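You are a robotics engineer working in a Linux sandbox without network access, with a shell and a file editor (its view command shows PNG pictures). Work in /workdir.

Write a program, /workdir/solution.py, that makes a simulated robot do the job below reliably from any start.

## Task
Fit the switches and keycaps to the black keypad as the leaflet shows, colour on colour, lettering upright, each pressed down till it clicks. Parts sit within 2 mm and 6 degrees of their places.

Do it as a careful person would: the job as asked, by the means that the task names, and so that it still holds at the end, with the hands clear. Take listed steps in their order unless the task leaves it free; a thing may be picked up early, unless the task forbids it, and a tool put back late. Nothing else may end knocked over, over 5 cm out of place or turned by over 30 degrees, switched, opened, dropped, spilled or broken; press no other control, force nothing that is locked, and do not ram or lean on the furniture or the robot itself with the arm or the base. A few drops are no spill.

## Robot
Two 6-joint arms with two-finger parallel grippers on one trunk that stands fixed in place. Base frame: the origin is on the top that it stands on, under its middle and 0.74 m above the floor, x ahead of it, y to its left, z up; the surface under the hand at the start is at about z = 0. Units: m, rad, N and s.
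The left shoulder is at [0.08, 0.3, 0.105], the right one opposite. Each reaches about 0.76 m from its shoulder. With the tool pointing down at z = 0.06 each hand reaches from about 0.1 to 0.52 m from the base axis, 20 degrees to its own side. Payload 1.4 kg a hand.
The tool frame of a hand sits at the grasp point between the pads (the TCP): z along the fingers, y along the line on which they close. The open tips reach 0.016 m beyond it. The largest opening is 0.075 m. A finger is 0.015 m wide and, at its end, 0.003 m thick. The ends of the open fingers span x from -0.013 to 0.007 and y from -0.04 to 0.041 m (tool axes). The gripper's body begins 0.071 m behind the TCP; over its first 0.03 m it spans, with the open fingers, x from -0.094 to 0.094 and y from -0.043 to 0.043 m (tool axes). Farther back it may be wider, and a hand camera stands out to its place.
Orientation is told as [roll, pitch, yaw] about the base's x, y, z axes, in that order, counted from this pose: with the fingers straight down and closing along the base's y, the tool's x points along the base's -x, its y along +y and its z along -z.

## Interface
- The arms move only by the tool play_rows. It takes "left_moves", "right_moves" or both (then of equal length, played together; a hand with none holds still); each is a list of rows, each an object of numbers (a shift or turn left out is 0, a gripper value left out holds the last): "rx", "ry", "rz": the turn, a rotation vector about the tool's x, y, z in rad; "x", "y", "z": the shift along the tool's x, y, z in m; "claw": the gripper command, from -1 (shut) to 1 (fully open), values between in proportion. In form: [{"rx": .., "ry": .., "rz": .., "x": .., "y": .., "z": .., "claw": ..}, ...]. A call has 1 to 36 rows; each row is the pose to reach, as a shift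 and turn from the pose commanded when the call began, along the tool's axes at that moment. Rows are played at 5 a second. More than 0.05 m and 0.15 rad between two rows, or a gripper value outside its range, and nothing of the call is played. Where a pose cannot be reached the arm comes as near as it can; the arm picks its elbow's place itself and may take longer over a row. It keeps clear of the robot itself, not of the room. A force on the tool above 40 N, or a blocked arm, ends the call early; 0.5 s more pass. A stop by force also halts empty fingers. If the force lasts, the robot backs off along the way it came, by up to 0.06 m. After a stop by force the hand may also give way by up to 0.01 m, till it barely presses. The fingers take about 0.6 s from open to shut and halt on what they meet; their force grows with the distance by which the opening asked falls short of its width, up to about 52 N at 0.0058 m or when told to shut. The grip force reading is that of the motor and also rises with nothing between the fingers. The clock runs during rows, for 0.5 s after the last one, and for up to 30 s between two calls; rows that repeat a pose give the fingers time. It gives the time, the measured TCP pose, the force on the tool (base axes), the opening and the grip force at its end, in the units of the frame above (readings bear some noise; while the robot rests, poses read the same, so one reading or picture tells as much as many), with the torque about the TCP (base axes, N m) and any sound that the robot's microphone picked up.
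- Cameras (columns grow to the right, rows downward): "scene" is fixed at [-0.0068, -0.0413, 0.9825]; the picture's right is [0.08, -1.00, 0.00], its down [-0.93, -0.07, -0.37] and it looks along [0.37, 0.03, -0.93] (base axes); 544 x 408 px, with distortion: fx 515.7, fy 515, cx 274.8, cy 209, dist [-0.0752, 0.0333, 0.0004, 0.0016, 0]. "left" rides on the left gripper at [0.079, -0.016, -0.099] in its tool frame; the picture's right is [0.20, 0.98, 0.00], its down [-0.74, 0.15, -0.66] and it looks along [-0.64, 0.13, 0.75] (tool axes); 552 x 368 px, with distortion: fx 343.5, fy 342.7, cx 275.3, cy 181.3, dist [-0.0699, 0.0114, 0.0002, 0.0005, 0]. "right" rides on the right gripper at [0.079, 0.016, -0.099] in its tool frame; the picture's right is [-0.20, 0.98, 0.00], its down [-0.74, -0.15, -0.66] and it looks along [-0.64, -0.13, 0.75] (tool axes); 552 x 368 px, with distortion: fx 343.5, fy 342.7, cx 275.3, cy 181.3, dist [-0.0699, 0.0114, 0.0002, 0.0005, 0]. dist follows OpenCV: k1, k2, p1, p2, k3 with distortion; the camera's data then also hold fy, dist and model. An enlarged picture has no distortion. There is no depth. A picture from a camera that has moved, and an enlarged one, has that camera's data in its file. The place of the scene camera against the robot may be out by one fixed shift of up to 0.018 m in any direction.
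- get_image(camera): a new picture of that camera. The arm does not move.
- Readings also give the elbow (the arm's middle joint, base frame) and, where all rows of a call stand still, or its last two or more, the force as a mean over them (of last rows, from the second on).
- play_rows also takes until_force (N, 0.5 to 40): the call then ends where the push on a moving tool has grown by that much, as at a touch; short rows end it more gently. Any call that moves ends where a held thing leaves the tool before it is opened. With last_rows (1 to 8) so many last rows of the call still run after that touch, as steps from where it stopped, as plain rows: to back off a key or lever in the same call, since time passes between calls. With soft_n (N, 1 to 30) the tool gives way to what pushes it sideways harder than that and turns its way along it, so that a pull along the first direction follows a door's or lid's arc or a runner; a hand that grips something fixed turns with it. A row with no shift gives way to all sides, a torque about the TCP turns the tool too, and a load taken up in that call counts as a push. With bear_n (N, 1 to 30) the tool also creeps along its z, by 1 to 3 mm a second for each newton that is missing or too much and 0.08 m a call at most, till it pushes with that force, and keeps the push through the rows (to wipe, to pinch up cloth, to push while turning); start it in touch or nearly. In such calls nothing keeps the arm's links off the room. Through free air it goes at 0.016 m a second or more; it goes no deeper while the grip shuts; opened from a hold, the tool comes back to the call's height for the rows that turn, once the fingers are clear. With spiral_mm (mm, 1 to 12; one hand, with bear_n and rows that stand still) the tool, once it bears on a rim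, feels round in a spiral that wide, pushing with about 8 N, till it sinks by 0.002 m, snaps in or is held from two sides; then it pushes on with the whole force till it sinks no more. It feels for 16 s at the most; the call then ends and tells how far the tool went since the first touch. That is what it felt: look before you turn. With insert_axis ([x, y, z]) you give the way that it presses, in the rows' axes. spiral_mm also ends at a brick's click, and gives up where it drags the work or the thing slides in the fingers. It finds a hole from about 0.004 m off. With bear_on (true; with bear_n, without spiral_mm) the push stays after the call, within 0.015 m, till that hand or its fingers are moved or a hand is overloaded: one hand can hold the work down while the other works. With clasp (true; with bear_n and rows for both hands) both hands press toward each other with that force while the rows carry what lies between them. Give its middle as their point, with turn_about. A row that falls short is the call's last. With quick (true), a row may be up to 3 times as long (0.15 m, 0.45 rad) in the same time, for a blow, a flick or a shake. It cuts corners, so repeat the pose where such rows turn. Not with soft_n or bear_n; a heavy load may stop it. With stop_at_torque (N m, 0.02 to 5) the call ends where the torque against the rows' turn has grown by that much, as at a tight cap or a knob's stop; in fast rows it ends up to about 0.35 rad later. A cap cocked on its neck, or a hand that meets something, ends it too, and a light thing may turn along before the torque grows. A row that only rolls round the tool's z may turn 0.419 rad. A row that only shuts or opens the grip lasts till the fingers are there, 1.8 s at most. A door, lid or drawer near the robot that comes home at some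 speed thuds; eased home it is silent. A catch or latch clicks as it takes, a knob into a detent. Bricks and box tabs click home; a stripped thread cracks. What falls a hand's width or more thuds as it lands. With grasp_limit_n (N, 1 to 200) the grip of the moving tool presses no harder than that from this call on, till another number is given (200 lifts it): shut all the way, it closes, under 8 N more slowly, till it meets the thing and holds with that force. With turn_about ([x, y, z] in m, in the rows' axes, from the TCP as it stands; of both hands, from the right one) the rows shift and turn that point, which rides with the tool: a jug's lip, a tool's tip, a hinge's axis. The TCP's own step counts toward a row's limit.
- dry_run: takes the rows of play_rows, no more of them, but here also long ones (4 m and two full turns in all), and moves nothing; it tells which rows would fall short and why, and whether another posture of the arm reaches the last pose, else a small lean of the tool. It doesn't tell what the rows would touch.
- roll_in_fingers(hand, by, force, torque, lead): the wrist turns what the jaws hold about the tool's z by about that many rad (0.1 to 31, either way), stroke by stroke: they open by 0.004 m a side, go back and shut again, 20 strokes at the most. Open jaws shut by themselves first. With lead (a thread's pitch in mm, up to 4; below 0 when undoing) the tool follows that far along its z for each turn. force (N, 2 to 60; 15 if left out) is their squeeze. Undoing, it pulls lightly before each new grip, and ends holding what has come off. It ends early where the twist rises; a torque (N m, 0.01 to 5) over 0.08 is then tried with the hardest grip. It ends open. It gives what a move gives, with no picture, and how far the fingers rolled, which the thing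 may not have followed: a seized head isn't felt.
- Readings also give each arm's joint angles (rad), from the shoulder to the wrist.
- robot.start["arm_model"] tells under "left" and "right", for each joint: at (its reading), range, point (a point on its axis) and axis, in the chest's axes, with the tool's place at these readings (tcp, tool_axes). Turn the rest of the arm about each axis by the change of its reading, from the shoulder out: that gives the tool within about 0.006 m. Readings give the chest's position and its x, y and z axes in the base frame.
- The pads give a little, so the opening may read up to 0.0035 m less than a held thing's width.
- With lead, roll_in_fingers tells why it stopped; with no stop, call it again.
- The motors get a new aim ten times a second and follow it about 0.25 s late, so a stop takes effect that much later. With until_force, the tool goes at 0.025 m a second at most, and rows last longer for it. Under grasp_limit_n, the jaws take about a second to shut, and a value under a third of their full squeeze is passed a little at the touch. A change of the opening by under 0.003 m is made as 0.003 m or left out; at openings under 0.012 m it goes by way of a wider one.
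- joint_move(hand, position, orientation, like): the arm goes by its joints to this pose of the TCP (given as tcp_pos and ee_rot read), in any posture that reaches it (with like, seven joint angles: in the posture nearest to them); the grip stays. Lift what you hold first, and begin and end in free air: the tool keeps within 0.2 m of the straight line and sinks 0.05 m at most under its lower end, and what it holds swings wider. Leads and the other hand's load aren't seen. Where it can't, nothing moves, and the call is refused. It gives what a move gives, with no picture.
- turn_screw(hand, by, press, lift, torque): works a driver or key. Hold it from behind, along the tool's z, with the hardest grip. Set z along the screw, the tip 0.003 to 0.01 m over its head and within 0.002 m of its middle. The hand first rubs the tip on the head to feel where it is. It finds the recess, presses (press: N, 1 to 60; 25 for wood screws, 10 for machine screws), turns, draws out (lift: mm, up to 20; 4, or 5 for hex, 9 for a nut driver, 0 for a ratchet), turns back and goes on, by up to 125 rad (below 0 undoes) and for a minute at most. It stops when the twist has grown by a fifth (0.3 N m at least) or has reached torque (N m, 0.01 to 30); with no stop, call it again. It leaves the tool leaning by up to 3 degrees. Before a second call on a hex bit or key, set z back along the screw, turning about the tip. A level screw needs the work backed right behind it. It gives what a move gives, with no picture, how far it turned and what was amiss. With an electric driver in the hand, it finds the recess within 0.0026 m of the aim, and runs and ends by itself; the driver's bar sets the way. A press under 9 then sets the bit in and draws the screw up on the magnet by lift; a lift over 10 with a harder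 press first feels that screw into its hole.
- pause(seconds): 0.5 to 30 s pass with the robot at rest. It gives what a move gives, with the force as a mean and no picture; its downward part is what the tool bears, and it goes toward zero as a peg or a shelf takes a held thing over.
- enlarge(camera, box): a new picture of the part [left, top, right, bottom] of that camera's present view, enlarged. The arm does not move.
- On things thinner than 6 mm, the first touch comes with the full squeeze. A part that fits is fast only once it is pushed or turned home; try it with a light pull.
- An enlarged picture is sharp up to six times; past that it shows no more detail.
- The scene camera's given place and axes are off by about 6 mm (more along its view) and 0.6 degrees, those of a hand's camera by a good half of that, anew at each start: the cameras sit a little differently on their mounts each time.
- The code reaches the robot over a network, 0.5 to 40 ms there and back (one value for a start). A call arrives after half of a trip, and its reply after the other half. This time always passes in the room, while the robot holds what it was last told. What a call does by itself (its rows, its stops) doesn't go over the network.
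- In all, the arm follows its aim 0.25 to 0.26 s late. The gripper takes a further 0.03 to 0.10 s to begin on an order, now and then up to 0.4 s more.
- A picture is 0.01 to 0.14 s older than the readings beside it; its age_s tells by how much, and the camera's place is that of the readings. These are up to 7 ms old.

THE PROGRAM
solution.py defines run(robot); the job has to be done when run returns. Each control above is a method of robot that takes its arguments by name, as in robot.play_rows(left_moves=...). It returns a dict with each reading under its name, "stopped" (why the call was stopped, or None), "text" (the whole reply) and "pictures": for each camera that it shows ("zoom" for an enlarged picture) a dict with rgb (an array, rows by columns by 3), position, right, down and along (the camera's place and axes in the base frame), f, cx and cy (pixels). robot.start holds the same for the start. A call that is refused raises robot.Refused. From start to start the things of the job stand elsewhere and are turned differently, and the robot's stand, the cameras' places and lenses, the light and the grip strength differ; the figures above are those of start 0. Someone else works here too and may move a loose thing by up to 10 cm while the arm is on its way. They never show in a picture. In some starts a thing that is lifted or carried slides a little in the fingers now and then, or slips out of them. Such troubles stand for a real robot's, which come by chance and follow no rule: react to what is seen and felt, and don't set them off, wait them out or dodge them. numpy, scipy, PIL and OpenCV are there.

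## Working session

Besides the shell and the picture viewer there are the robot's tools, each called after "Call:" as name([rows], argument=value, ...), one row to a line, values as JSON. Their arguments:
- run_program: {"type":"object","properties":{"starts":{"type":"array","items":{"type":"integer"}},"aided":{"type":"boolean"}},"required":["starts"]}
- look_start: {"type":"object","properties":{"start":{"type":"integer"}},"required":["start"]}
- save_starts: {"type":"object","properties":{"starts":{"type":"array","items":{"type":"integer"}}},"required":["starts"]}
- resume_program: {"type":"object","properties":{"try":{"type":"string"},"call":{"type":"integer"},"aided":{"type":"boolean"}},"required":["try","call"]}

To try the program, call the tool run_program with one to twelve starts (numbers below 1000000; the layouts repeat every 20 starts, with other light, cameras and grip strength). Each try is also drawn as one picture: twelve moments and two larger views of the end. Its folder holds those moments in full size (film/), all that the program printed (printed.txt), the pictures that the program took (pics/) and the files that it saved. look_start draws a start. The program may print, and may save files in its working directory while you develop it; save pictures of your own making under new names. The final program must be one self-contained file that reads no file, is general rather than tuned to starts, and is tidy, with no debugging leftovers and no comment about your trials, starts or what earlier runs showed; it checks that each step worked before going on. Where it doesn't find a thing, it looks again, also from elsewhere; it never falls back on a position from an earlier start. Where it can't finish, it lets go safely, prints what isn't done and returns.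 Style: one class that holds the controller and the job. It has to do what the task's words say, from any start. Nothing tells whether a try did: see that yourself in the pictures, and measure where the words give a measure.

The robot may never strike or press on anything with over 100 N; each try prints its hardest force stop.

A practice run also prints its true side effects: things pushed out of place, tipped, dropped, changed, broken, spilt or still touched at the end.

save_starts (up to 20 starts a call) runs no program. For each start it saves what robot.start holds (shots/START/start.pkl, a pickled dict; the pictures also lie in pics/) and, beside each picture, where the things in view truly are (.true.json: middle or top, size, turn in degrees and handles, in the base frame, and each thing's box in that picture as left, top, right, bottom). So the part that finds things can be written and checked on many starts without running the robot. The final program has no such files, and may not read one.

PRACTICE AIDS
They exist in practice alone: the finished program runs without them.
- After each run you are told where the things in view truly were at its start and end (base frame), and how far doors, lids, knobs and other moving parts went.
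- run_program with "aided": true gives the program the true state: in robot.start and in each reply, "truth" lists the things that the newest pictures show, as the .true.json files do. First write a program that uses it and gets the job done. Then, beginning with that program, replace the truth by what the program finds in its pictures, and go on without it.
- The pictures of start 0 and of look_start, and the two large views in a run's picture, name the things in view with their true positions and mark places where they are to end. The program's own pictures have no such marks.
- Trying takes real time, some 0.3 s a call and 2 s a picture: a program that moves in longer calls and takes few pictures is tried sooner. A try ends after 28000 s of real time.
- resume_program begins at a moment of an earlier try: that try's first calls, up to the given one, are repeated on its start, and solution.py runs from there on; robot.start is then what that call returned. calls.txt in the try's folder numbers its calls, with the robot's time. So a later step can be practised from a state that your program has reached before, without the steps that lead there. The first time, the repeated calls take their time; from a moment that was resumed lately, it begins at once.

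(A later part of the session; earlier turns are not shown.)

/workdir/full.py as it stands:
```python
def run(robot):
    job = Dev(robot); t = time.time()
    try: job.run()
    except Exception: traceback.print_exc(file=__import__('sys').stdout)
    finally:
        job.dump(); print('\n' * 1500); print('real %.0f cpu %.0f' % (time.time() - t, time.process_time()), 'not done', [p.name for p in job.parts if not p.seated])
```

```bash
cd /workdir && wc -l core.py tail.py full.py && cat core.py
```

```text
 1136 core.py
   73 tail.py
    6 full.py
 1215 total
"""Fits the key switches and keycaps to the sampler keypad.

Everything is measured with the hand cameras, by fitting the contours of small solid models to
enlarged pictures. The fingers show where each camera sits, and views of the keypad give the
errors of the joint readings. A part that cannot go to its socket in one grip is put down in a
better pose and gripped anew. It is then lined up over its socket, pressed till it clicks and
checked in a picture.

Lengths are in metres, except in the outlines of shapes, which are in millimetres. The hand
frame has the tool's axes and lies midway between the ends of the fingertips.
"""
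from itertools import permutations
from types import SimpleNamespace as Record

import cv2
import numpy as np
from numpy.linalg import inv, norm
from scipy.ndimage import gaussian_filter1d, map_coordinates, maximum_filter1d
from scipy.optimize import least_squares
from scipy.spatial import ConvexHull
from scipy.spatial.transform import Rotation

MM = 0.001
X, Y, Z = np.eye(3)
DOWN = np.diag([-1.0, 1.0, -1.0, 1.0])


# ---------------------------------------------------------------- poses

def frame(position=(0, 0, 0), turn=(0, 0, 0)):
    """Pose from a position and a rotation vector; both may be stacks."""
    position, turn = np.broadcast_arrays(np.asarray(position, float), np.asarray(turn, float))
    angle = norm(turn, axis=-1)[..., None, None] / np.pi
    skew = np.cross(np.eye(3), turn[..., None, :])
    pose = np.zeros(position.shape[:-1] + (4, 4))
    pose[..., :3, :3] = np.eye(3) + np.sinc(angle) * skew + np.sinc(angle / 2) ** 2 / 2 * skew @ skew
    pose[..., :3, 3], pose[..., 3, 3] = position, 1
    return pose


def turned(axis, degrees):
    return frame(turn=np.multiply.outer(np.radians(degrees), axis))


def raised(pose, height):
    return frame(np.multiply.outer(height, Z)) @ pose


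def product(*stacks):
    """All products of one pose from each stack."""
    result = np.eye(4)[None]
    for stack in stacks:
        result = (result[:, None] @ np.reshape(stack, (1, -1, 4, 4))).reshape(-1, 4, 4)
    return result


def apply(pose, points):
    return np.asarray(points) @ pose[:3, :3].T + pose[:3, 3]


def offset(pose, origin):
    """Shift and turn from origin to pose, as six numbers."""
    turn = pose[..., :3, :3] @ np.swapaxes(origin[..., :3, :3], -1, -2)
    turn = Rotation.from_matrix(turn.reshape(-1, 3, 3)).as_rotvec().reshape(turn.shape[:-1])
    return np.concatenate([pose[..., :3, 3] - origin[..., :3, 3], turn], axis=-1)


def nudged(pose, step):
    return frame(pose[:3, 3] + step[:3], step[3:]) @ frame(-pose[:3, 3]) @ pose


def tilt(pose):
    """Degrees between the pose's z and the vertical."""
    return np.degrees(np.arccos(np.clip(pose[..., 2, 2], -1, 1)))


# ---------------------------------------------------------------- shapes: lists of convex solids

COLOURED, DARK, LIGHT, HIDING = 1, 2, 3, 4


def solid(tone, *rings):
    points = np.vstack(rings) * MM
    hull = ConvexHull(points)
    faces = hull.equations
    edges = [(*np.delete(hull.simplices[f], k), f, g) for f in range(len(faces))
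             for k, g in enumerate(hull.neighbors[f]) if g > f and faces[f, :3] @ faces[g, :3] < 0.99999]
    sharp = [tone == COLOURED and faces[f, :3] @ faces[g, :3] < 0.6 for _, _, f, g in edges]
    return Record(tone=tone, points=points, faces=faces, edges=np.array(edges), sharp=np.array(sharp),
                  planes=np.unique(faces.round(7), axis=0))


def box(tone, xs, ys, zs):
    return solid(tone, [(x, y, z) for x in xs for y in ys for z in zs])


def square(width, z, radius=0.0):
    """Corner points of a level square with rounded corners."""
    arc = np.exp(1j * np.linspace(0, np.pi / 2, 4 if radius else 1))
    points = np.outer(1j ** np.arange(4), (width / 2 - radius) * (1 + 1j) + radius * arc).ravel()
    return np.c_[points.real, points.imag, np.full(len(points), z)]


def circle(radius, z, x=0.0):
    points = x + radius * np.exp(2j * np.pi * np.arange(16) / 16)
    return np.c_[points.real, points.imag, np.full(16, z)]


def strokes(tone, z, *rectangles):
    """Print on a level face, as rectangles (x0, x1, y0, y1)."""
    return [box(tone, r[:2], r[2:], (z, z + 0.02)) for r in rectangles]


def moved(shape, pose, tone=None):
    back = inv(pose)
    return [Record(tone=tone or s.tone, points=apply(pose, s.points), faces=s.faces @ back,
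                   edges=s.edges, sharp=s.sharp, planes=s.planes @ back) for s in shape]


def corners(shape):
    return np.vstack([s.points for s in shape])


def wire(shape, spacing):
    """Points along all edges of a shape."""
    points = np.vstack([np.linspace(a, b, int(norm(b - a) / spacing) + 2)
                        for s in shape for a, b in s.points[s.edges[:, :2]]])
    return points[np.unique(np.round(points / (0.6 * spacing)), axis=0, return_index=True)[1]]


def fingers(opening):
    return [s for side in (1, -1) for s in moved(FINGER, np.diag([1, side, 1, 1]) @ frame(Y * opening / 2))]


# The parts in the leaflet's order, with their hues in degrees.
HUES = {'red': 2, 'yellow': 46, 'green': 134, 'blue': 218, 'orange': 23}

# A switch has its origin under its flange, a cap in the middle of its lower rim.
SWITCH = [solid(DARK, circle(1.19, -8.35), circle(1.82, -7.5), circle(1.82, -5.46)),
          solid(DARK, square(12, -5.46), square(13.6, -4.24), square(13.6, 0)),
          solid(COLOURED, square(15.6, 0), square(15.6, 1.09)),
          solid(COLOURED, square(14.03, 1.09, 0.83), square(13.44, 6.28, 0.83)),
          solid(COLOURED, square(5.82, 6.28), square(5.82, 9.34)),
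          box(COLOURED, (-1.95, 1.95), (-0.55, 0.55), (9.34, 13.4)),
          box(COLOURED, (-0.55, 0.55), (-1.95, 1.95), (9.34, 13.4))]
CAP = [solid(COLOURED, square(18.23, 0, 0.85), square(16.63, 8.25), square(15.65, 11.48, 2.04))]
LETTER_Z = 12.2
LETTER = strokes(DARK, LETTER_Z, (-4.35, -3.14, -2.89, 2.88), (-3.14, -0.1, 1.95, 2.88), (-3.14, -0.19, -0.79, 0.15))

# The keypad has its origin in the middle of its plate, with x along the sockets toward the knob.
SOCKETS = np.array([-52.0, -32.0, -12.0, 8.0, 28.0])
STRIPE_Y = -17.02
CASE_HEIGHT = 20.2 * MM
KEYPAD = [box(DARK, (-72, 72), (-32, 32), (-20, 0)), solid(DARK, circle(9, 0, 56), circle(9, 12, 56))]
PRINT = strokes(
    LIGHT, 0,
    *[(x - 6.1, x + 6.3, STRIPE_Y - 1.6, STRIPE_Y + 1.6) for x in SOCKETS],
    *[stroke for x in SOCKETS - 4.41 for stroke in
      ((x, x + 1.42, -26.9, -21.03), (x + 1.42, x + 4.2, -22.07, -21.03), (x + 1.42, x + 4.1, -24.78, -23.73))],
    *[(x - 0.4, x + 0.4, 19.9, 24.25) for x in (-56.3, -53.3, -40.7, -30, -13.5, -10.9, -3.9, -1.1, 15.7, 19.8, 23.2)],
    (-12.5, -9.2, 23.42, 24.25), (20.2, 22.2, 19.9, 20.72), (23.6, 26, 23.45, 24.25), (23.6, 26, 19.9, 20.72))
# The room that the leaflet takes up as it leans back behind the keypad.
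LEAFLET = [box(DARK, (-225, 225), (180 + 0.57 * z, 400), (-26, z - 16)) for z in range(0, 280, 10)]
NEST = [solid(DARK, square(22, 0, 2), square(22, 9, 2))]

# One finger (y outward from its pad), the rest of the gripper, and the camera in its own frame.
KNUCKLE = [(4.85, 7.73, -27.2), (4.88, 0.64, -24), (-24.9, 0.4, -19.6), (-26, 8, -24)]
ROOT = [(4.89, 15.4, -45.75), (4.44, 1.73, -42.7), (-41.9, 1.8, -40.1), (-39.6, 14.4, -39)]
FINGER = [solid(DARK, [(4.48, 0, -0.37), (-6.27, 0, -0.17), (5.38, 1.97, -0.51), (4.7, 3.1, -0.6),
                       (-4.5, 2.9, -1), (4.76, 0, -12.7)], KNUCKLE),
          solid(DARK, KNUCKLE, ROOT),
          solid(HIDING, ROOT, [(x, y, -66) for x in (-92, 6) for y in (2, 28)])]
BODY = [box(HIDING, (-95, 6), (-43, 43), (-100, -70)), box(HIDING, (-76, -12), (-32, 32), (-210, -100))]
CAMERA = [box(HIDING, (-14, 14), (-14, 14), (-22, 6))]
FINGER_WIRE = np.vstack([wire(FINGER[:1], 3.5 * MM), wire(FINGER[1:], 10 * MM)])
BODY_WIRE = np.vstack([wire(BODY[:1], 25 * MM), corners(BODY[1:])])
TIPS = frame((0.001, 0, 0.016))


def grips(centre):
    """Hand poses in a part's frame, leaning about the line of closing, and what each costs."""
    depths = np.array([2, 0, -2, -3.5]) * MM
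    poses = product(frame(Z * centre), turned(Z, [0, 90, 180, 270]), turned(Y, np.arange(-180, 180, 5)),
                    DOWN, frame(np.outer(depths, Z)))
    return Record(poses=poses, costs=np.resize([0, 0.3, 0.6, 2.5], len(poses)))


# rests: tilts at which a part lies still; perches: tilts at which it may be let go for a new grip,
# each with the rest that it settles in; seat: height of its origin over the plate when home;
# travel: how far it goes in from where it first meets its socket.
KINDS = {
    'switch': Record(shape=SWITCH, grips=grips(0.3 * MM), width=(13.4 * MM, 15.6 * MM), seat=0.0, travel=5.5 * MM,
                     match=0.7, rests=(102, 77, 30, 0, 137, 180), perches={30: 30, 102: 102, 114: 102}),
    'cap': Record(shape=CAP, grips=grips(6 * MM), width=(15.6 * MM, 18.2 * MM), seat=6.8 * MM, travel=6.6 * MM,
                  match=0.85, rests=(0, 96, 180), perches={0: 0, 25: 0, 96: 96, 112: 96})}


# ---------------------------------------------------------------- pictures

def camera_pose(data):
    return frame(data['position'], Rotation.from_matrix(np.c_[data['right'], data['down'], data['along']]).as_rotvec())


def project(picture, pose, points):
    local = apply(inv(picture.pose) @ pose, points)
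    return local[..., :2] / np.maximum(local[..., 2:], MM) * picture.f + picture.centre


def rays(picture, pixels):
    """Lines of sight in the base frame, scaled to unit depth."""
    flat = (np.asarray(pixels) - picture.centre) / picture.f
    return np.concatenate([flat, np.ones_like(flat[..., :1])], axis=-1) @ picture.pose[:3, :3].T


def sample(image, pixels):
    return map_coordinates(image, [pixels[..., 1], pixels[..., 0]], order=1, mode='nearest')


def chroma(picture, colour):
    """How much of the colour each pixel holds; greys give zero."""
    axis = cv2.cvtColor(np.float32([[[HUES[colour], 1, 1]]]), cv2.COLOR_HSV2RGB)[0, 0]
    axis -= axis.mean()
    return picture.rgb @ (axis / norm(axis))


def paint(picture, shape, pose, step=1):
    """The shape's tones as the picture would show them, at every step-th pixel."""
    canvas = np.zeros(picture.value[::step, ::step].shape, np.uint8)
    eye = apply(inv(pose), picture.pose[:3, 3])
    for body in sorted(shape, key=lambda s: -abs(s.points[:, 2].mean() - eye[2])):
        pixels = np.clip(project(picture, pose, body.points) / step, -9999, 9999)
        cv2.fillConvexPoly(canvas, cv2.convexHull((pixels * 16).astype(np.int32)), body.tone, shift=4)
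    return canvas


def colour_mask(picture, colour):
    hue, saturation, value = np.moveaxis(cv2.cvtColor(picture.rgb, cv2.COLOR_RGB2HSV), -1, 0)
    gaps = {name: abs((hue - centre + 180) % 360 - 180) for name, centre in HUES.items()}
    nearest = gaps[colour] <= np.minimum(np.min(list(gaps.values()), axis=0), 28)
    return nearest & (saturation > 0.33) & (saturation * value > 20)


def blobs(picture, mask, height):
    """Patches of the mask that are wholly in view, with their place and size at that height."""
    hidden = np.pad(paint(picture, picture.hand, np.eye(4))[1:-1, 1:-1], 1, constant_values=1)
    hidden = cv2.dilate(hidden, np.ones((5, 5), np.uint8)) > 0
    count, labels, stats, centres = cv2.connectedComponentsWithStats(mask.astype(np.uint8))
    cut = np.bincount(labels[hidden], minlength=count) > 0
    found = []
    for label in np.flatnonzero(stats[1:, 4] >= 10) + 1:
        ray = rays(picture, centres[label])
        depth = (height - picture.pose[2, 3]) / min(ray[2], -0.01)
        found.append(Record(place=picture.pose[:3, 3] + depth * ray, pixel=centres[label], cut=cut[label],
                            area=stats[label, 4] * (depth / picture.f / MM) ** 2 / norm(ray), mask=labels == label))
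    return found


def first_hit(shape, eye, directions):
    """Index of the solid that each line of sight meets first, or -1."""
    nearest, index = np.full(len(directions), np.inf), np.full(len(directions), -1)
    for k, body in enumerate(shape):
        slope = body.planes[:, :3] @ directions.T
        reach = -(body.planes @ np.r_[eye, 1])[:, None] / np.where(slope == 0, 1e-12, slope)
        enter, leave = np.where(slope < 0, reach, 0).max(0), np.where(slope < 0, np.inf, reach).min(0)
        hit = (enter < leave) & (enter < nearest)
        nearest[hit], index[hit] = enter[hit], k
    return index


def contour(picture, shape, pose, hiding):
    """Points on the shape's visible borders, their normals in the picture and the tones either side."""
    eye = apply(inv(pose), picture.pose[:3, 3])
    points, normals, owners = [], [], []
    for k, body in enumerate(shape):
        facing = (body.faces @ np.r_[eye, 1] > 0)[body.edges[:, 2:]]
        ends = body.points[body.edges[(facing.sum(1) == 1) | facing.all(1) & body.sharp, :2]]
        pixels = project(picture, pose, ends)
        for (a, b), (p, q) in zip(ends, pixels):
            count = min(int(norm(q - p) / 3), 150)
            normal = (q - p)[::-1] * (1, -1) / (norm(q - p) + 1e-9)
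            points.append(a + np.outer(np.arange(count) + 0.5, b - a) / max(count, 1))
            normals += [normal * np.sign(normal @ (p - pixels.mean((0, 1))))] * count
            owners += [k] * count
    points, normals = np.vstack(points), np.reshape(normals, (-1, 2))
    pixels = project(picture, pose, points)
    scene = shape + moved(hiding, inv(pose))
    probes = pixels + np.multiply.outer([-0.1, 0.1, -1.2, 2], normals)
    hits = first_hit(scene, eye, rays(picture, probes.reshape(-1, 2)) @ pose[:3, :3]).reshape(4, -1)
    inner, outer, deep, far = np.array([s.tone for s in scene] + [0])[hits]
    keep = (hits[0] == owners) & (inner == deep) & (outer == far) & (inner != HIDING)
    keep &= (inner == COLOURED) | (outer != HIDING) & (outer != inner)
    keep &= ((pixels > 4) & (pixels < np.array(picture.value.shape[::-1]) - 5)).all(1)
    return points[keep], normals[keep], inner[keep], outer[keep]


def fit(picture, shape, pose, colour=None, search=0.0, hiding=None, firmness=15.0):
    """Moves the shape till its borders lie on the picture's edges.

    It is first shifted across the view by up to `search`. `firmness` holds its turn near the given
    one. The score is the share of its borders that ends up on an edge.
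    """
    hiding = picture.hand if hiding is None else hiding
    images = picture.value, chroma(picture, colour) if colour else picture.value
    camera, start = picture.pose, pose
    scale = picture.f / apply(inv(camera), pose[:3, 3])[2]
    for radius in [0] * (search > 0) + [r for r in (18, 12, 8) if r < 1.6 * MM * scale] + [5, 3, 2, 2]:
        points, normals, inner, outer = contour(picture, shape, pose, hiding)
        if len(points) < 25:
            return Record(pose=start, score=0.0, evidence=0.0)
        tinted, crease = (inner == COLOURED) != (outer == COLOURED), inner == outer
        sign = np.where((inner == COLOURED) | (inner == LIGHT), 1, -1)
< truncated lines 317-851 >
...)
                if result.score > 0.45:
                    self.nests.append(result.pose)

    def survey(self, part=None, yaw=0):
        """Looks over the whole board, or from where a part was last seen outward till it is found."""
        points = apply(self.keypad, [(x, -0.01, -CASE_HEIGHT) for x in np.linspace(-0.39, 0.39, 7)])
        if part and part.seen is not None:
            points = sorted([part.seen[:3, 3], *points], key=lambda point: norm(point - part.seen[:3, 3]))
        for point in points:
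            arm = self.nearer_arm(point)
            self.set_opening(arm, 0.005)
            if self.look_at(arm, point, 0.3, yaw):
                picture = self.scan(arm, keypad_too=part is not None)
                if part is None:
                    self.find_nests(arm, picture)
                elif part.pose is not None:
                    return

    def locate(self, part):
        """Makes sure that the part's pose is known, looking from other sides till it is."""
        for yaw in (0, 60, -60, 100):
            if part.pose is None:
                self.survey(part, yaw)
        if part.pose is None:
            raise RuntimeError('it was not found')

    def measure_held(self, arm):
        """Measures how the part sits in the fingers."""
        part = arm.part
        shape = KINDS[part.kind].shape + (LETTER if part.lettered else [])
        picture = self.picture(arm, apply(self.hand(arm) @ arm.held, 0.003 * Z), 0.045)
        hand, best = self.hand(arm), Record(score=0.0)
        hiding = self.surroundings(picture, part, hand[:3, 3])
        for lean in (0, -9, 9, -18, 18, -30, 30, -45, 45):
            pose = hand @ turned(Y, lean) @ arm.held
            for search in (0.005, 0.0):
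                result = fit(picture, shape, pose, part.colour, search=search, hiding=hiding)
                best, pose = result if result.score > best.score else best, result.pose
                if best.score > KINDS[part.kind].match:
                    break
            else:
                continue
            break
        if best.score < 0.5:
            raise RuntimeError('it is not seen in the fingers')
        arm.held, part.seen = inv(hand) @ best.pose, best.pose

    def measure_keypad(self, arm, place):
        """The keypad's pose as seen from here, which takes in what the calibration misses."""
        picture = self.picture(arm, place, 0.11)
        hiding = picture.hand + [body for part in self.parts if part.seated or part is arm.part
                                 for body in moved(KINDS[part.kind].shape[:4], part.seen, HIDING)]
        result = fit(picture, PRINT, self.keypad, search=0.004, hiding=hiding, firmness=100)
        if result.score < 0.5:
            raise RuntimeError('the keypad is not seen where it should be')
        return result.pose

    # ------------------------------------------------------------ choosing grips and places

    def grip_costs(self, arm, part, poses, hands, without):
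        """How awkward it is to hold the part at each pose by each grip; infinite where it cannot be done."""
        hands = poses[:, None] @ hands
        costs = np.full(hands.shape[:2], np.inf)
        index = np.argwhere((hands[..., 2, 2] < -0.6) & (abs(hands[..., 2, 1]) < 0.4))
        hands = hands[tuple(index.T)]
        room = leeway(arm, self.posture(arm, raised(hands, [[0], [HOVER]]))).min(0)
        index, hands, room = index[room > 0.04], hands[room > 0.04], room[room > 0.04]
        points = self.hand_points(arm, KINDS[part.kind].width[1] + 2 * PLAY)
        near, far = (self.clearance(self.height_map(arm, margin, without), hands, points) for margin in (MM, 6 * MM))
        costs[tuple(index.T)] = (np.interp(room, (0.04, 0.2), (2, 0)) + 1.5 * (far < MM) + 1 + hands[:, 2, 2]
                                 + np.interp(near, (-6 * MM, MM, 1.5 * MM, 3 * MM), (200, 40, 1.5, 0), left=np.inf))
        return costs

    def goals(self, part, keypad):
        """The poses in which the part is home."""
        home = keypad @ frame((self.sockets[part.colour], 0, KINDS[part.kind].seat))
        return home @ turned(Z, [0, 90, 180, 270] if part.kind == 'switch' else [0])

    def seat_costs(self, arm, part, hands):
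        """Like grip_costs at the goals, where the fingers must close across the row and stand nearly upright."""
        goals = self.goals(part, self.keypad)
        costs = self.grip_costs(arm, part, goals, hands, [p.name for p in self.parts if p.seated or p is part])
        placed = inv(self.keypad) @ goals[:, None] @ hands
        lean = 180 - tilt(placed)
        return np.where((abs(placed[..., 1, 1]) > 0.9) & (lean < 24) & (costs < 10), costs + lean / 12, np.inf)

    def perches(self, part):
        """Poses on free places of the board in which the part may be put down."""
        heights = self.height_map(None, 30 * MM, [part.name])
        across, along = np.meshgrid(np.arange(-0.36, 0.37, 0.01), np.arange(-0.1, 0.11, 0.01))
        places = apply(self.keypad, np.c_[across.ravel(), along.ravel(), np.full(along.size, -CASE_HEIGHT)])
        places = places[self.clearance(heights, frame(places), np.zeros((1, 3))) > -MM]
        chosen = {norm(places[:, :2] - (0.26, y), axis=1).argmin() for y in np.arange(-0.36, 0.25, 0.09)}
        kind = KINDS[part.kind]
        rests = [raised(pose, -apply(pose, corners(kind.shape))[:, 2].min()) for pose in turned(Y, [*kind.perches])]
        return product(frame(places[sorted(chosen)]), turned(Z, np.arange(0, 360, 30)), rests)

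    def plan(self, part):
        """The cost of getting the part home from each grip of each arm, and from each perch."""
        kind, perches = KINDS[part.kind], self.perches(part)
        finish = np.array([self.seat_costs(arm, part, kind.grips.poses).min(0) for arm in self.arms])
        holds = np.array([self.grip_costs(arm, part, perches, kind.grips.poses, [part.name]) for arm in self.arms])
        detour = 3 * sum(norm(perches[:, :3, 3] - pose[:3, 3], axis=1) for pose in (part.seen, self.keypad))
        rests = np.array([[*kind.perches].index(rest) for rest in kind.perches.values()])
        from_grip = finish
        for _ in range(4):
            from_rest = REGRIP + detour + (holds + kind.grips.costs + from_grip[:, None]).min((0, 2))
            from_perch = (from_rest.reshape(-1, len(rests))[:, rests] + 2 * (rests != range(len(rests)))).ravel()
            from_grip = np.minimum(finish, (holds + from_perch[:, None]).min(1))
        return Record(perches=perches, from_perch=from_perch, from_grip=from_grip)

    def choose_grip(self, part, plan):
        """The arm and the hand's pose that take the part best."""
        grips = KINDS[part.kind].grips
        hands = part.seen @ grips.poses
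        costs = plan.from_grip + grips.costs + [
            self.grip_costs(arm, part, part.pose[None], grips.poses, [part.name])[0]
            + 0.7 * (norm(offset(raised(hands, HOVER), self.hand(arm)) / np.repeat([0.012, 0.06], 3), axis=1) > 1)
            for arm in self.arms]
        if not costs.min() < 45:
            raise RuntimeError('no grip on it leads to its socket')
        arm, grip = np.unravel_index(costs.argmin(), costs.shape)
        return self.arms[arm], hands[grip]

    # ------------------------------------------------------------ handling the parts

    def pick_up(self, part):
        """Grips the part and lifts it."""
        plan, (narrow, wide) = self.plan(part), KINDS[part.kind].width
        arm, hand = self.choose_grip(part, plan)
        for _ in range(4):
            self.set_opening(arm, wide + 2 * PLAY)
            self.travel(arm, self.posture(arm, raised(hand, HOVER)))
            self.look_again(arm, part)
            if part.pose is None:
                raise RuntimeError('it is no longer where it was')
            arm, hand = self.choose_grip(part, plan)
            error = offset(raised(hand, HOVER), self.hand(arm))
            if norm(error[:3]) < 0.012 and norm(error[3:]) < 0.12:
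                break
        else:
            raise RuntimeError('the hand did not come over it')
        self.glide(arm, raised(hand, HOVER - 0.008), hand)
        self.align(arm, hand, 1.2 * MM)
        self.set_opening(arm, 0)
        if not narrow - 3.5 * MM < self.opening(arm) < wide + 1.5 * MM:
            self.set_opening(arm, max(self.opening(arm), wide) + 2 * PLAY)
            raise RuntimeError('the fingers did not close on it')
        arm.part, arm.held, part.pose = part, inv(self.hand(arm)) @ part.seen, None
        self.glide(arm, raised(hand, HOVER))
        self.measure_held(arm)

    def let_go(self, arm, pose):
        """Takes the push off the part, leaves it at that pose and lifts the open fingers clear."""
        part = arm.part
        self.play(arm, 3 * [self.joints(arm) + arm.sag])
        self.set_opening(arm, KINDS[part.kind].width[1] + 2 * PLAY)
        part.pose, arm.part = pose, None
        self.glide(arm, raised(self.hand(arm), HOVER))

    def put_down(self, arm):
        """Sets the part on the perch from which it gets home best."""
        part, plan = arm.part, self.plan(arm.part)
        costs = self.grip_costs(arm, part, plan.perches, inv(arm.held)[None], [part.name])[:, 0]
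        costs += np.minimum(plan.from_perch, 500)
        if np.isinf(costs.min()):
            raise RuntimeError('there is no place to put it down')
        pose = plan.perches[costs.argmin()]
        self.travel(arm, self.posture(arm, raised(pose @ inv(arm.held), HOVER)))
        self.measure_held(arm)
        if self.grip_costs(arm, part, pose[None], inv(arm.held)[None], [part.name]).min() > costs.min():
            raise RuntimeError('it has shifted in the fingers')
        hand = pose @ inv(arm.held)
        self.glide(arm, raised(hand, 4 * MM))
        self.align(arm, raised(hand, 4 * MM), 3 * MM)
        self.glide(arm, raised(hand, -3 * MM), step=MM)
        self.let_go(arm, pose)
        self.look_again(arm, part)

    def line_up(self, arm, index):
        """Brings the part over its socket, from where the shoulder joint alone can lower it in.

        Returns the hand's pose with the part home, and the joint step that lifts the hand by 1 mm.
        """
        part = arm.part
        for _ in range(7):
            self.measure_held(arm)
            hand = self.goals(part, self.measure_keypad(arm, part.seen[:3, 3]))[index] @ inv(arm.held)
            entry = self.posture(arm, raised(hand, KINDS[part.kind].travel))
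            lift = np.eye(6)[1] * MM / self.jacobian(arm, entry)[2, 1]
            above = self.hand(arm, entry + 4 * lift)
            error = offset(above, self.hand(arm))
            if norm(error[:2]) < 0.6 * MM and abs(error[2]) < 1.5 * MM and norm(error[3:]) < 0.035:
                return hand, lift
            if norm(error[:3]) > 3 * MM or norm(error[3:]) > 0.05:
                self.glide(arm, above)
            self.align(arm, above, 0.4 * MM)
        raise RuntimeError('it could not be lined up with its socket')

    def press(self, arm, hand):
        """Pushes straight down to that pose, harder and harder, and tells whether something clicked."""
        joints = self.posture(arm, hand)
        lever = hand[:3, :3] @ arm.held[:3, 3]
        yielding = self.jacobian(arm, joints).T @ np.r_[-Z, np.cross(lever, -Z)] / STIFFNESS
        command = joints + arm.sag + np.sign(yielding) * arm.slack * (abs(yielding) > 5e-4)
        for force in (6, 12, 18, 24, 30):
            if 'heard' in self.play(arm, command + np.outer(force + np.array([-4, -2, 0, 0]), yielding)):
                return True
            if self.hand(arm)[2, 3] - hand[2, 3] > 0.65 * KINDS[arm.part.kind].travel:
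                raise RuntimeError('it caught on the rim of its socket')
        return False

    def seat(self, arm, index):
        """Presses the part home and checks how it sits."""
        part = arm.part
        goal = self.goals(part, self.keypad)[index]
        self.travel(arm, self.posture(arm, raised(goal @ inv(arm.held), HOVER)))
        hand, lift = self.line_up(arm, index)
        self.follow(arm, self.joints(arm) - np.outer(range(1, 8), lift))
        self.glide(arm, hand, step=MM)
        clicked = self.press(arm, hand)
        self.let_go(arm, goal)
        self.look_again(arm, part)
        if not self.is_home(arm, part, 2.5 * MM if clicked else 0.6 * MM):
            raise RuntimeError('it is not home after the push')
        part.pose, part.seen, part.seated = goal, goal, True

    def is_home(self, arm, part, tolerance):
        """Whether the part, as just seen by this arm, is at its place and within the tolerance in height."""
        if part.pose is None:
            return False
        goals = self.goals(part, self.measure_keypad(arm, part.seen[:3, 3]))
        if not part.lettered:
            goals = goals[0] @ turned(Z, [0, 90, 180, 270])
        error = min(offset(part.seen, goals), key=norm)
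        sight = part.seen[:3, 3] - (self.hand(arm) @ arm.camera)[:3, 3]
        height = error[2] - sight[2] * (error[:2] @ sight[:2]) / (sight[:2] @ sight[:2])
        return norm(error[:3]) < 3 * MM and norm(error[3:]) < 0.1 and height < tolerance

    def recover(self):
        """Lifts a hand that is low and finds out what it still holds."""
        for arm in self.arms:
            if arm.part:
                self.set_opening(arm, 0)
                if self.opening(arm) < 9 * MM:
                    arm.part.seen, arm.part = self.hand(arm) @ arm.held, None
            hand = self.hand(arm)
            if hand[2, 3] < self.keypad[2, 3] + HOVER:
                self.glide(arm, raised(hand, HOVER))
            self.hold_still(arm)

    def advance(self, part):
        """Takes the next step that brings the part home."""
        arm = next((arm for arm in self.arms if arm.part is part), None)
        if arm is None:
            self.locate(part)
            self.pick_up(part)
            return
        costs = self.seat_costs(arm, part, inv(arm.held)[None])
        if costs.min() < np.inf and (part.lettered or part.kind == 'switch'):
            self.seat(arm, costs.argmin())
        else:
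            self.put_down(arm)

    def fit_part(self, part):
        for _ in range(24):
            try:
                self.advance(part)
            except (RuntimeError, self.robot.Refused) as trouble:
                print(f'{part.name}: {trouble}')
                self.recover()
            if part.seated:
                return

    def prepare(self):
        for arm in self.arms:
            self.hold_still(arm)
            self.find_camera(arm)
        self.search_keypad()
        for arm in self.arms:
            self.calibrate_arm(arm)
        self.survey()

    def run(self):
        self.prepare()
        for part in self.parts:
            self.fit_part(part)
        for arm in self.arms:
            self.move_over(arm, arm.park)
        print('not done:', [part.name for part in self.parts if not part.seated])
```

```bash
cd /workdir && cat tail.py full.py; ls runs
```

```text
# ================= dev only =================
import pickle, time, os, traceback
np.set_printoptions(precision=2, suppress=True, linewidth=170)
LOG, FITS = [], []
def overlay(picture, shape, pose, hiding=None):
    im = np.clip(picture.rgb[..., ::-1], 0, 255).astype(np.uint8).copy()
    pts = contour(picture, shape, pose, picture.hand if hiding is None else hiding)[0]
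    for u in project(picture, pose, pts): cv2.circle(im, tuple(int(v) for v in u * 16), 10, (255, 0, 255), -1, shift=4)
    return im
def ypr(T): return np.r_[T[:3, 3] * 1e3, tilt(T), np.degrees(np.arctan2(T[1, 0], T[0, 0])) if tilt(T) < 8 else np.degrees(np.arctan2(T[1, 2], T[0, 2]))]
def mmdeg(e): return np.r_[e[:3] * 1e3, np.degrees(e[3:])]
_fit = fit
def fit(picture, shape, pose, colour=None, **k):
    r = _fit(picture, shape, pose, colour, **k)
    FITS.append((picture.n, shape, pose, colour, k, r)); return r
PICS = {}
class Dev(KeypadJob):
    def call(self, control, **a):
        r = super().call(control, **a)
        LOG.append(dict(name=control, args=a, reply={k: v for k, v in r.items() if k != 'pictures'}, cmd=[None if x.command is None else x.command.copy() for x in self.arms]))
        extra = [l for l in r['text'].split('\n') if l and not l.startswith(('time_s', 'left', 'right', 'chest')) and control != 'enlarge']
        if extra or r.get('stopped'): print('  #%d' % len(LOG), control, r.get('stopped'), extra)
        return r
    def picture(self, arm, point=None, width=None):
        p = super().picture(arm, point, width); p.n = len(LOG); p.side = arm.side; p.q = self.joints(arm)
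        PICS[p.n] = Record(**{**vars(p), 'rgb': cv2.imencode('.png', np.clip(p.rgb, 0, 255).astype(np.uint8))[1], 'value': None}); return p
    def dump(self):
        pickle.dump(dict(log=LOG, fits=FITS, pics=PICS, state=self.state()), open('log.pkl', 'wb'))
    def state(self): return {k: v for k, v in vars(self).items() if k not in ('robot', 'readings')}
    def report(self):
        for a in self.arms:
            e = np.array([mmdeg(offset(self.hand(a, q) @ s, self.keypad)) for b, q, s in self.views if b is a])
            print(a.side, 'views', len(e), 'rms', np.sqrt((e ** 2).mean(0)), 'off', np.degrees(a.offsets), 'tips', mmdeg(offset(inv(TIPS) @ a.tips, np.eye(4))), 'slack', a.slack * 1e3, 'sag', a.sag * 1e3)
        print('keypad', ypr(self.keypad), list(self.sockets))
        print('nests', [apply(inv(self.keypad), n[:3, 3]).round(4).tolist() for n in self.nests])
        for p in self.parts: print(p.name, None if p.pose is None else ypr(p.pose), p.lettered)
def resume(robot, d):
    import glob
    job = Dev.__new__(Dev); vars(job).update(pickle.load(open(glob.glob('/workdir/runs/%s*/log.pkl' % d)[0], 'rb'))['state'])
    job.robot, job.readings, job.tools = robot, {}, {}; job.call('pause', seconds=0.5); return job
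def now(job): return '%4.0fs #%-3d' % (job.readings.get('time_s', 0), len(LOG))
def trace(name, after):
    plain = getattr(KeypadJob, name)
    def wrapped(self, *a, **k):
        n = len(LOG); r = plain(self, *a, **k); print(now(self), name, after(self, r, len(LOG) - n, *a)); return r
    setattr(Dev, name, wrapped)
def held(H):
    G = inv(H); return 'at %s lean %.0f side %.1f' % ((H[:3, 3] * 1e3).round(1), np.degrees(np.arctan2(H[0, 2], -H[2, 2])), np.degrees(np.arcsin(H[1, 2])))
def truth(job, part):
    t = [t for t in LOG[-1]['reply'].get('truth', []) if t['name'] == part.name.replace('switch', 'key switch').replace('cap', 'keycap')]
    return 'TRUE %s yaw %s tilt %s' % (t[0]['centre'], t[0]['yaw'], t[0]['tilt']) if t else ''
trace('align', lambda s, r, n, arm, hand, tol: '%d tries, left %s' % (n, mmdeg(offset(hand, s.hand(arm))).round(1)))
trace('note', lambda s, r, n, p, pic, pose: '%s %s gap %.1f %s score %.2f %s' % (p.name, ypr(p.pose).round(1), (p.seen - p.pose)[2, 3] * 1e3, 'F' * p.lettered, max(f[5].score for f in FITS[-9:] if f[0] == pic.n), truth(s, p)))
def home_info(s, r, n, arm, part, tol):
    if part.pose is None: return 'LOST'
    goals = s.goals(part, FITS[-1][5].pose)[0] @ turned(Z, [0, 90, 180, 270]); e = min(offset(part.seen, goals), key=norm); v = part.seen[:3, 3] - (s.hand(arm) @ arm.camera)[:3, 3]
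    return '%s %s %s height %.2f tol %.1f' % (part.name, r, mmdeg(e).round(1), 1e3 * (e[2] - v[2] * (e[:2] @ v[:2]) / (v[:2] @ v[:2])), tol * 1e3)
trace('is_home', home_info)
trace('line_up', lambda s, r, n, arm, i: 'calls %d' % n)
trace('measure_held', lambda s, r, n, arm: '%s open %.1f score %.2f fits %d %s' % (held(arm.held), s.opening(arm) * 1e3, max(f[5].score for f in FITS[-20:] if f[0] == len(LOG)), sum(f[0] == len(LOG) for f in FITS[-20:]), truth(s, arm.part)))
trace('measure_keypad', lambda s, r, n, arm, place: '%s score %.2f' % (mmdeg(offset(r, s.keypad)).round(1), FITS[-1][5].score))
trace('choose_grip', lambda s, r, n, part, plan: '%s %s hand tilt %.0f yaw %.0f' % (r[0].side, held(inv(r[1]) @ part.seen), np.degrees(np.arcsin(-r[1][2, 0])), np.degrees(np.arctan2(-r[1][1, 0], -r[1][0, 0]))))
def press(self, arm, hand):
    n = len(LOG); plain = self.play
    def play(a, c):
        r = plain(a, c); print('   push', mmdeg(offset(self.hand(arm), hand)).round(1), self.readings[arm.side + '_ft_force'], 'open %.1f' % (self.opening(arm) * 1e3)); return r
    print('   before', mmdeg(offset(self.hand(arm), hand)).round(1))
    self.play = play
    try: return KeypadJob.press(self, arm, hand)
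    finally: del self.play
Dev.press = press
def run(robot):
    job = Dev(robot); t = time.time()
    try: job.run()
    except Exception: traceback.print_exc(file=__import__('sys').stdout)
    finally:
        job.dump(); print('\n' * 1500); print('real %.0f cpu %.0f' % (time.time() - t, time.process_time()), 'not done', [p.name for p in job.parts if not p.seated])
002_start1
003_start0
004_start0
005_start0
006_start0
007_start0
008_start0
009_start0
009_start2
010_start0
010_start2
011_start5
012_start5
013_start5
014_start5
015_start5
015_start7
016_start5
017_start5
018_start0
019_start0
020_start0
021_start0
022_start0
023_start0
```

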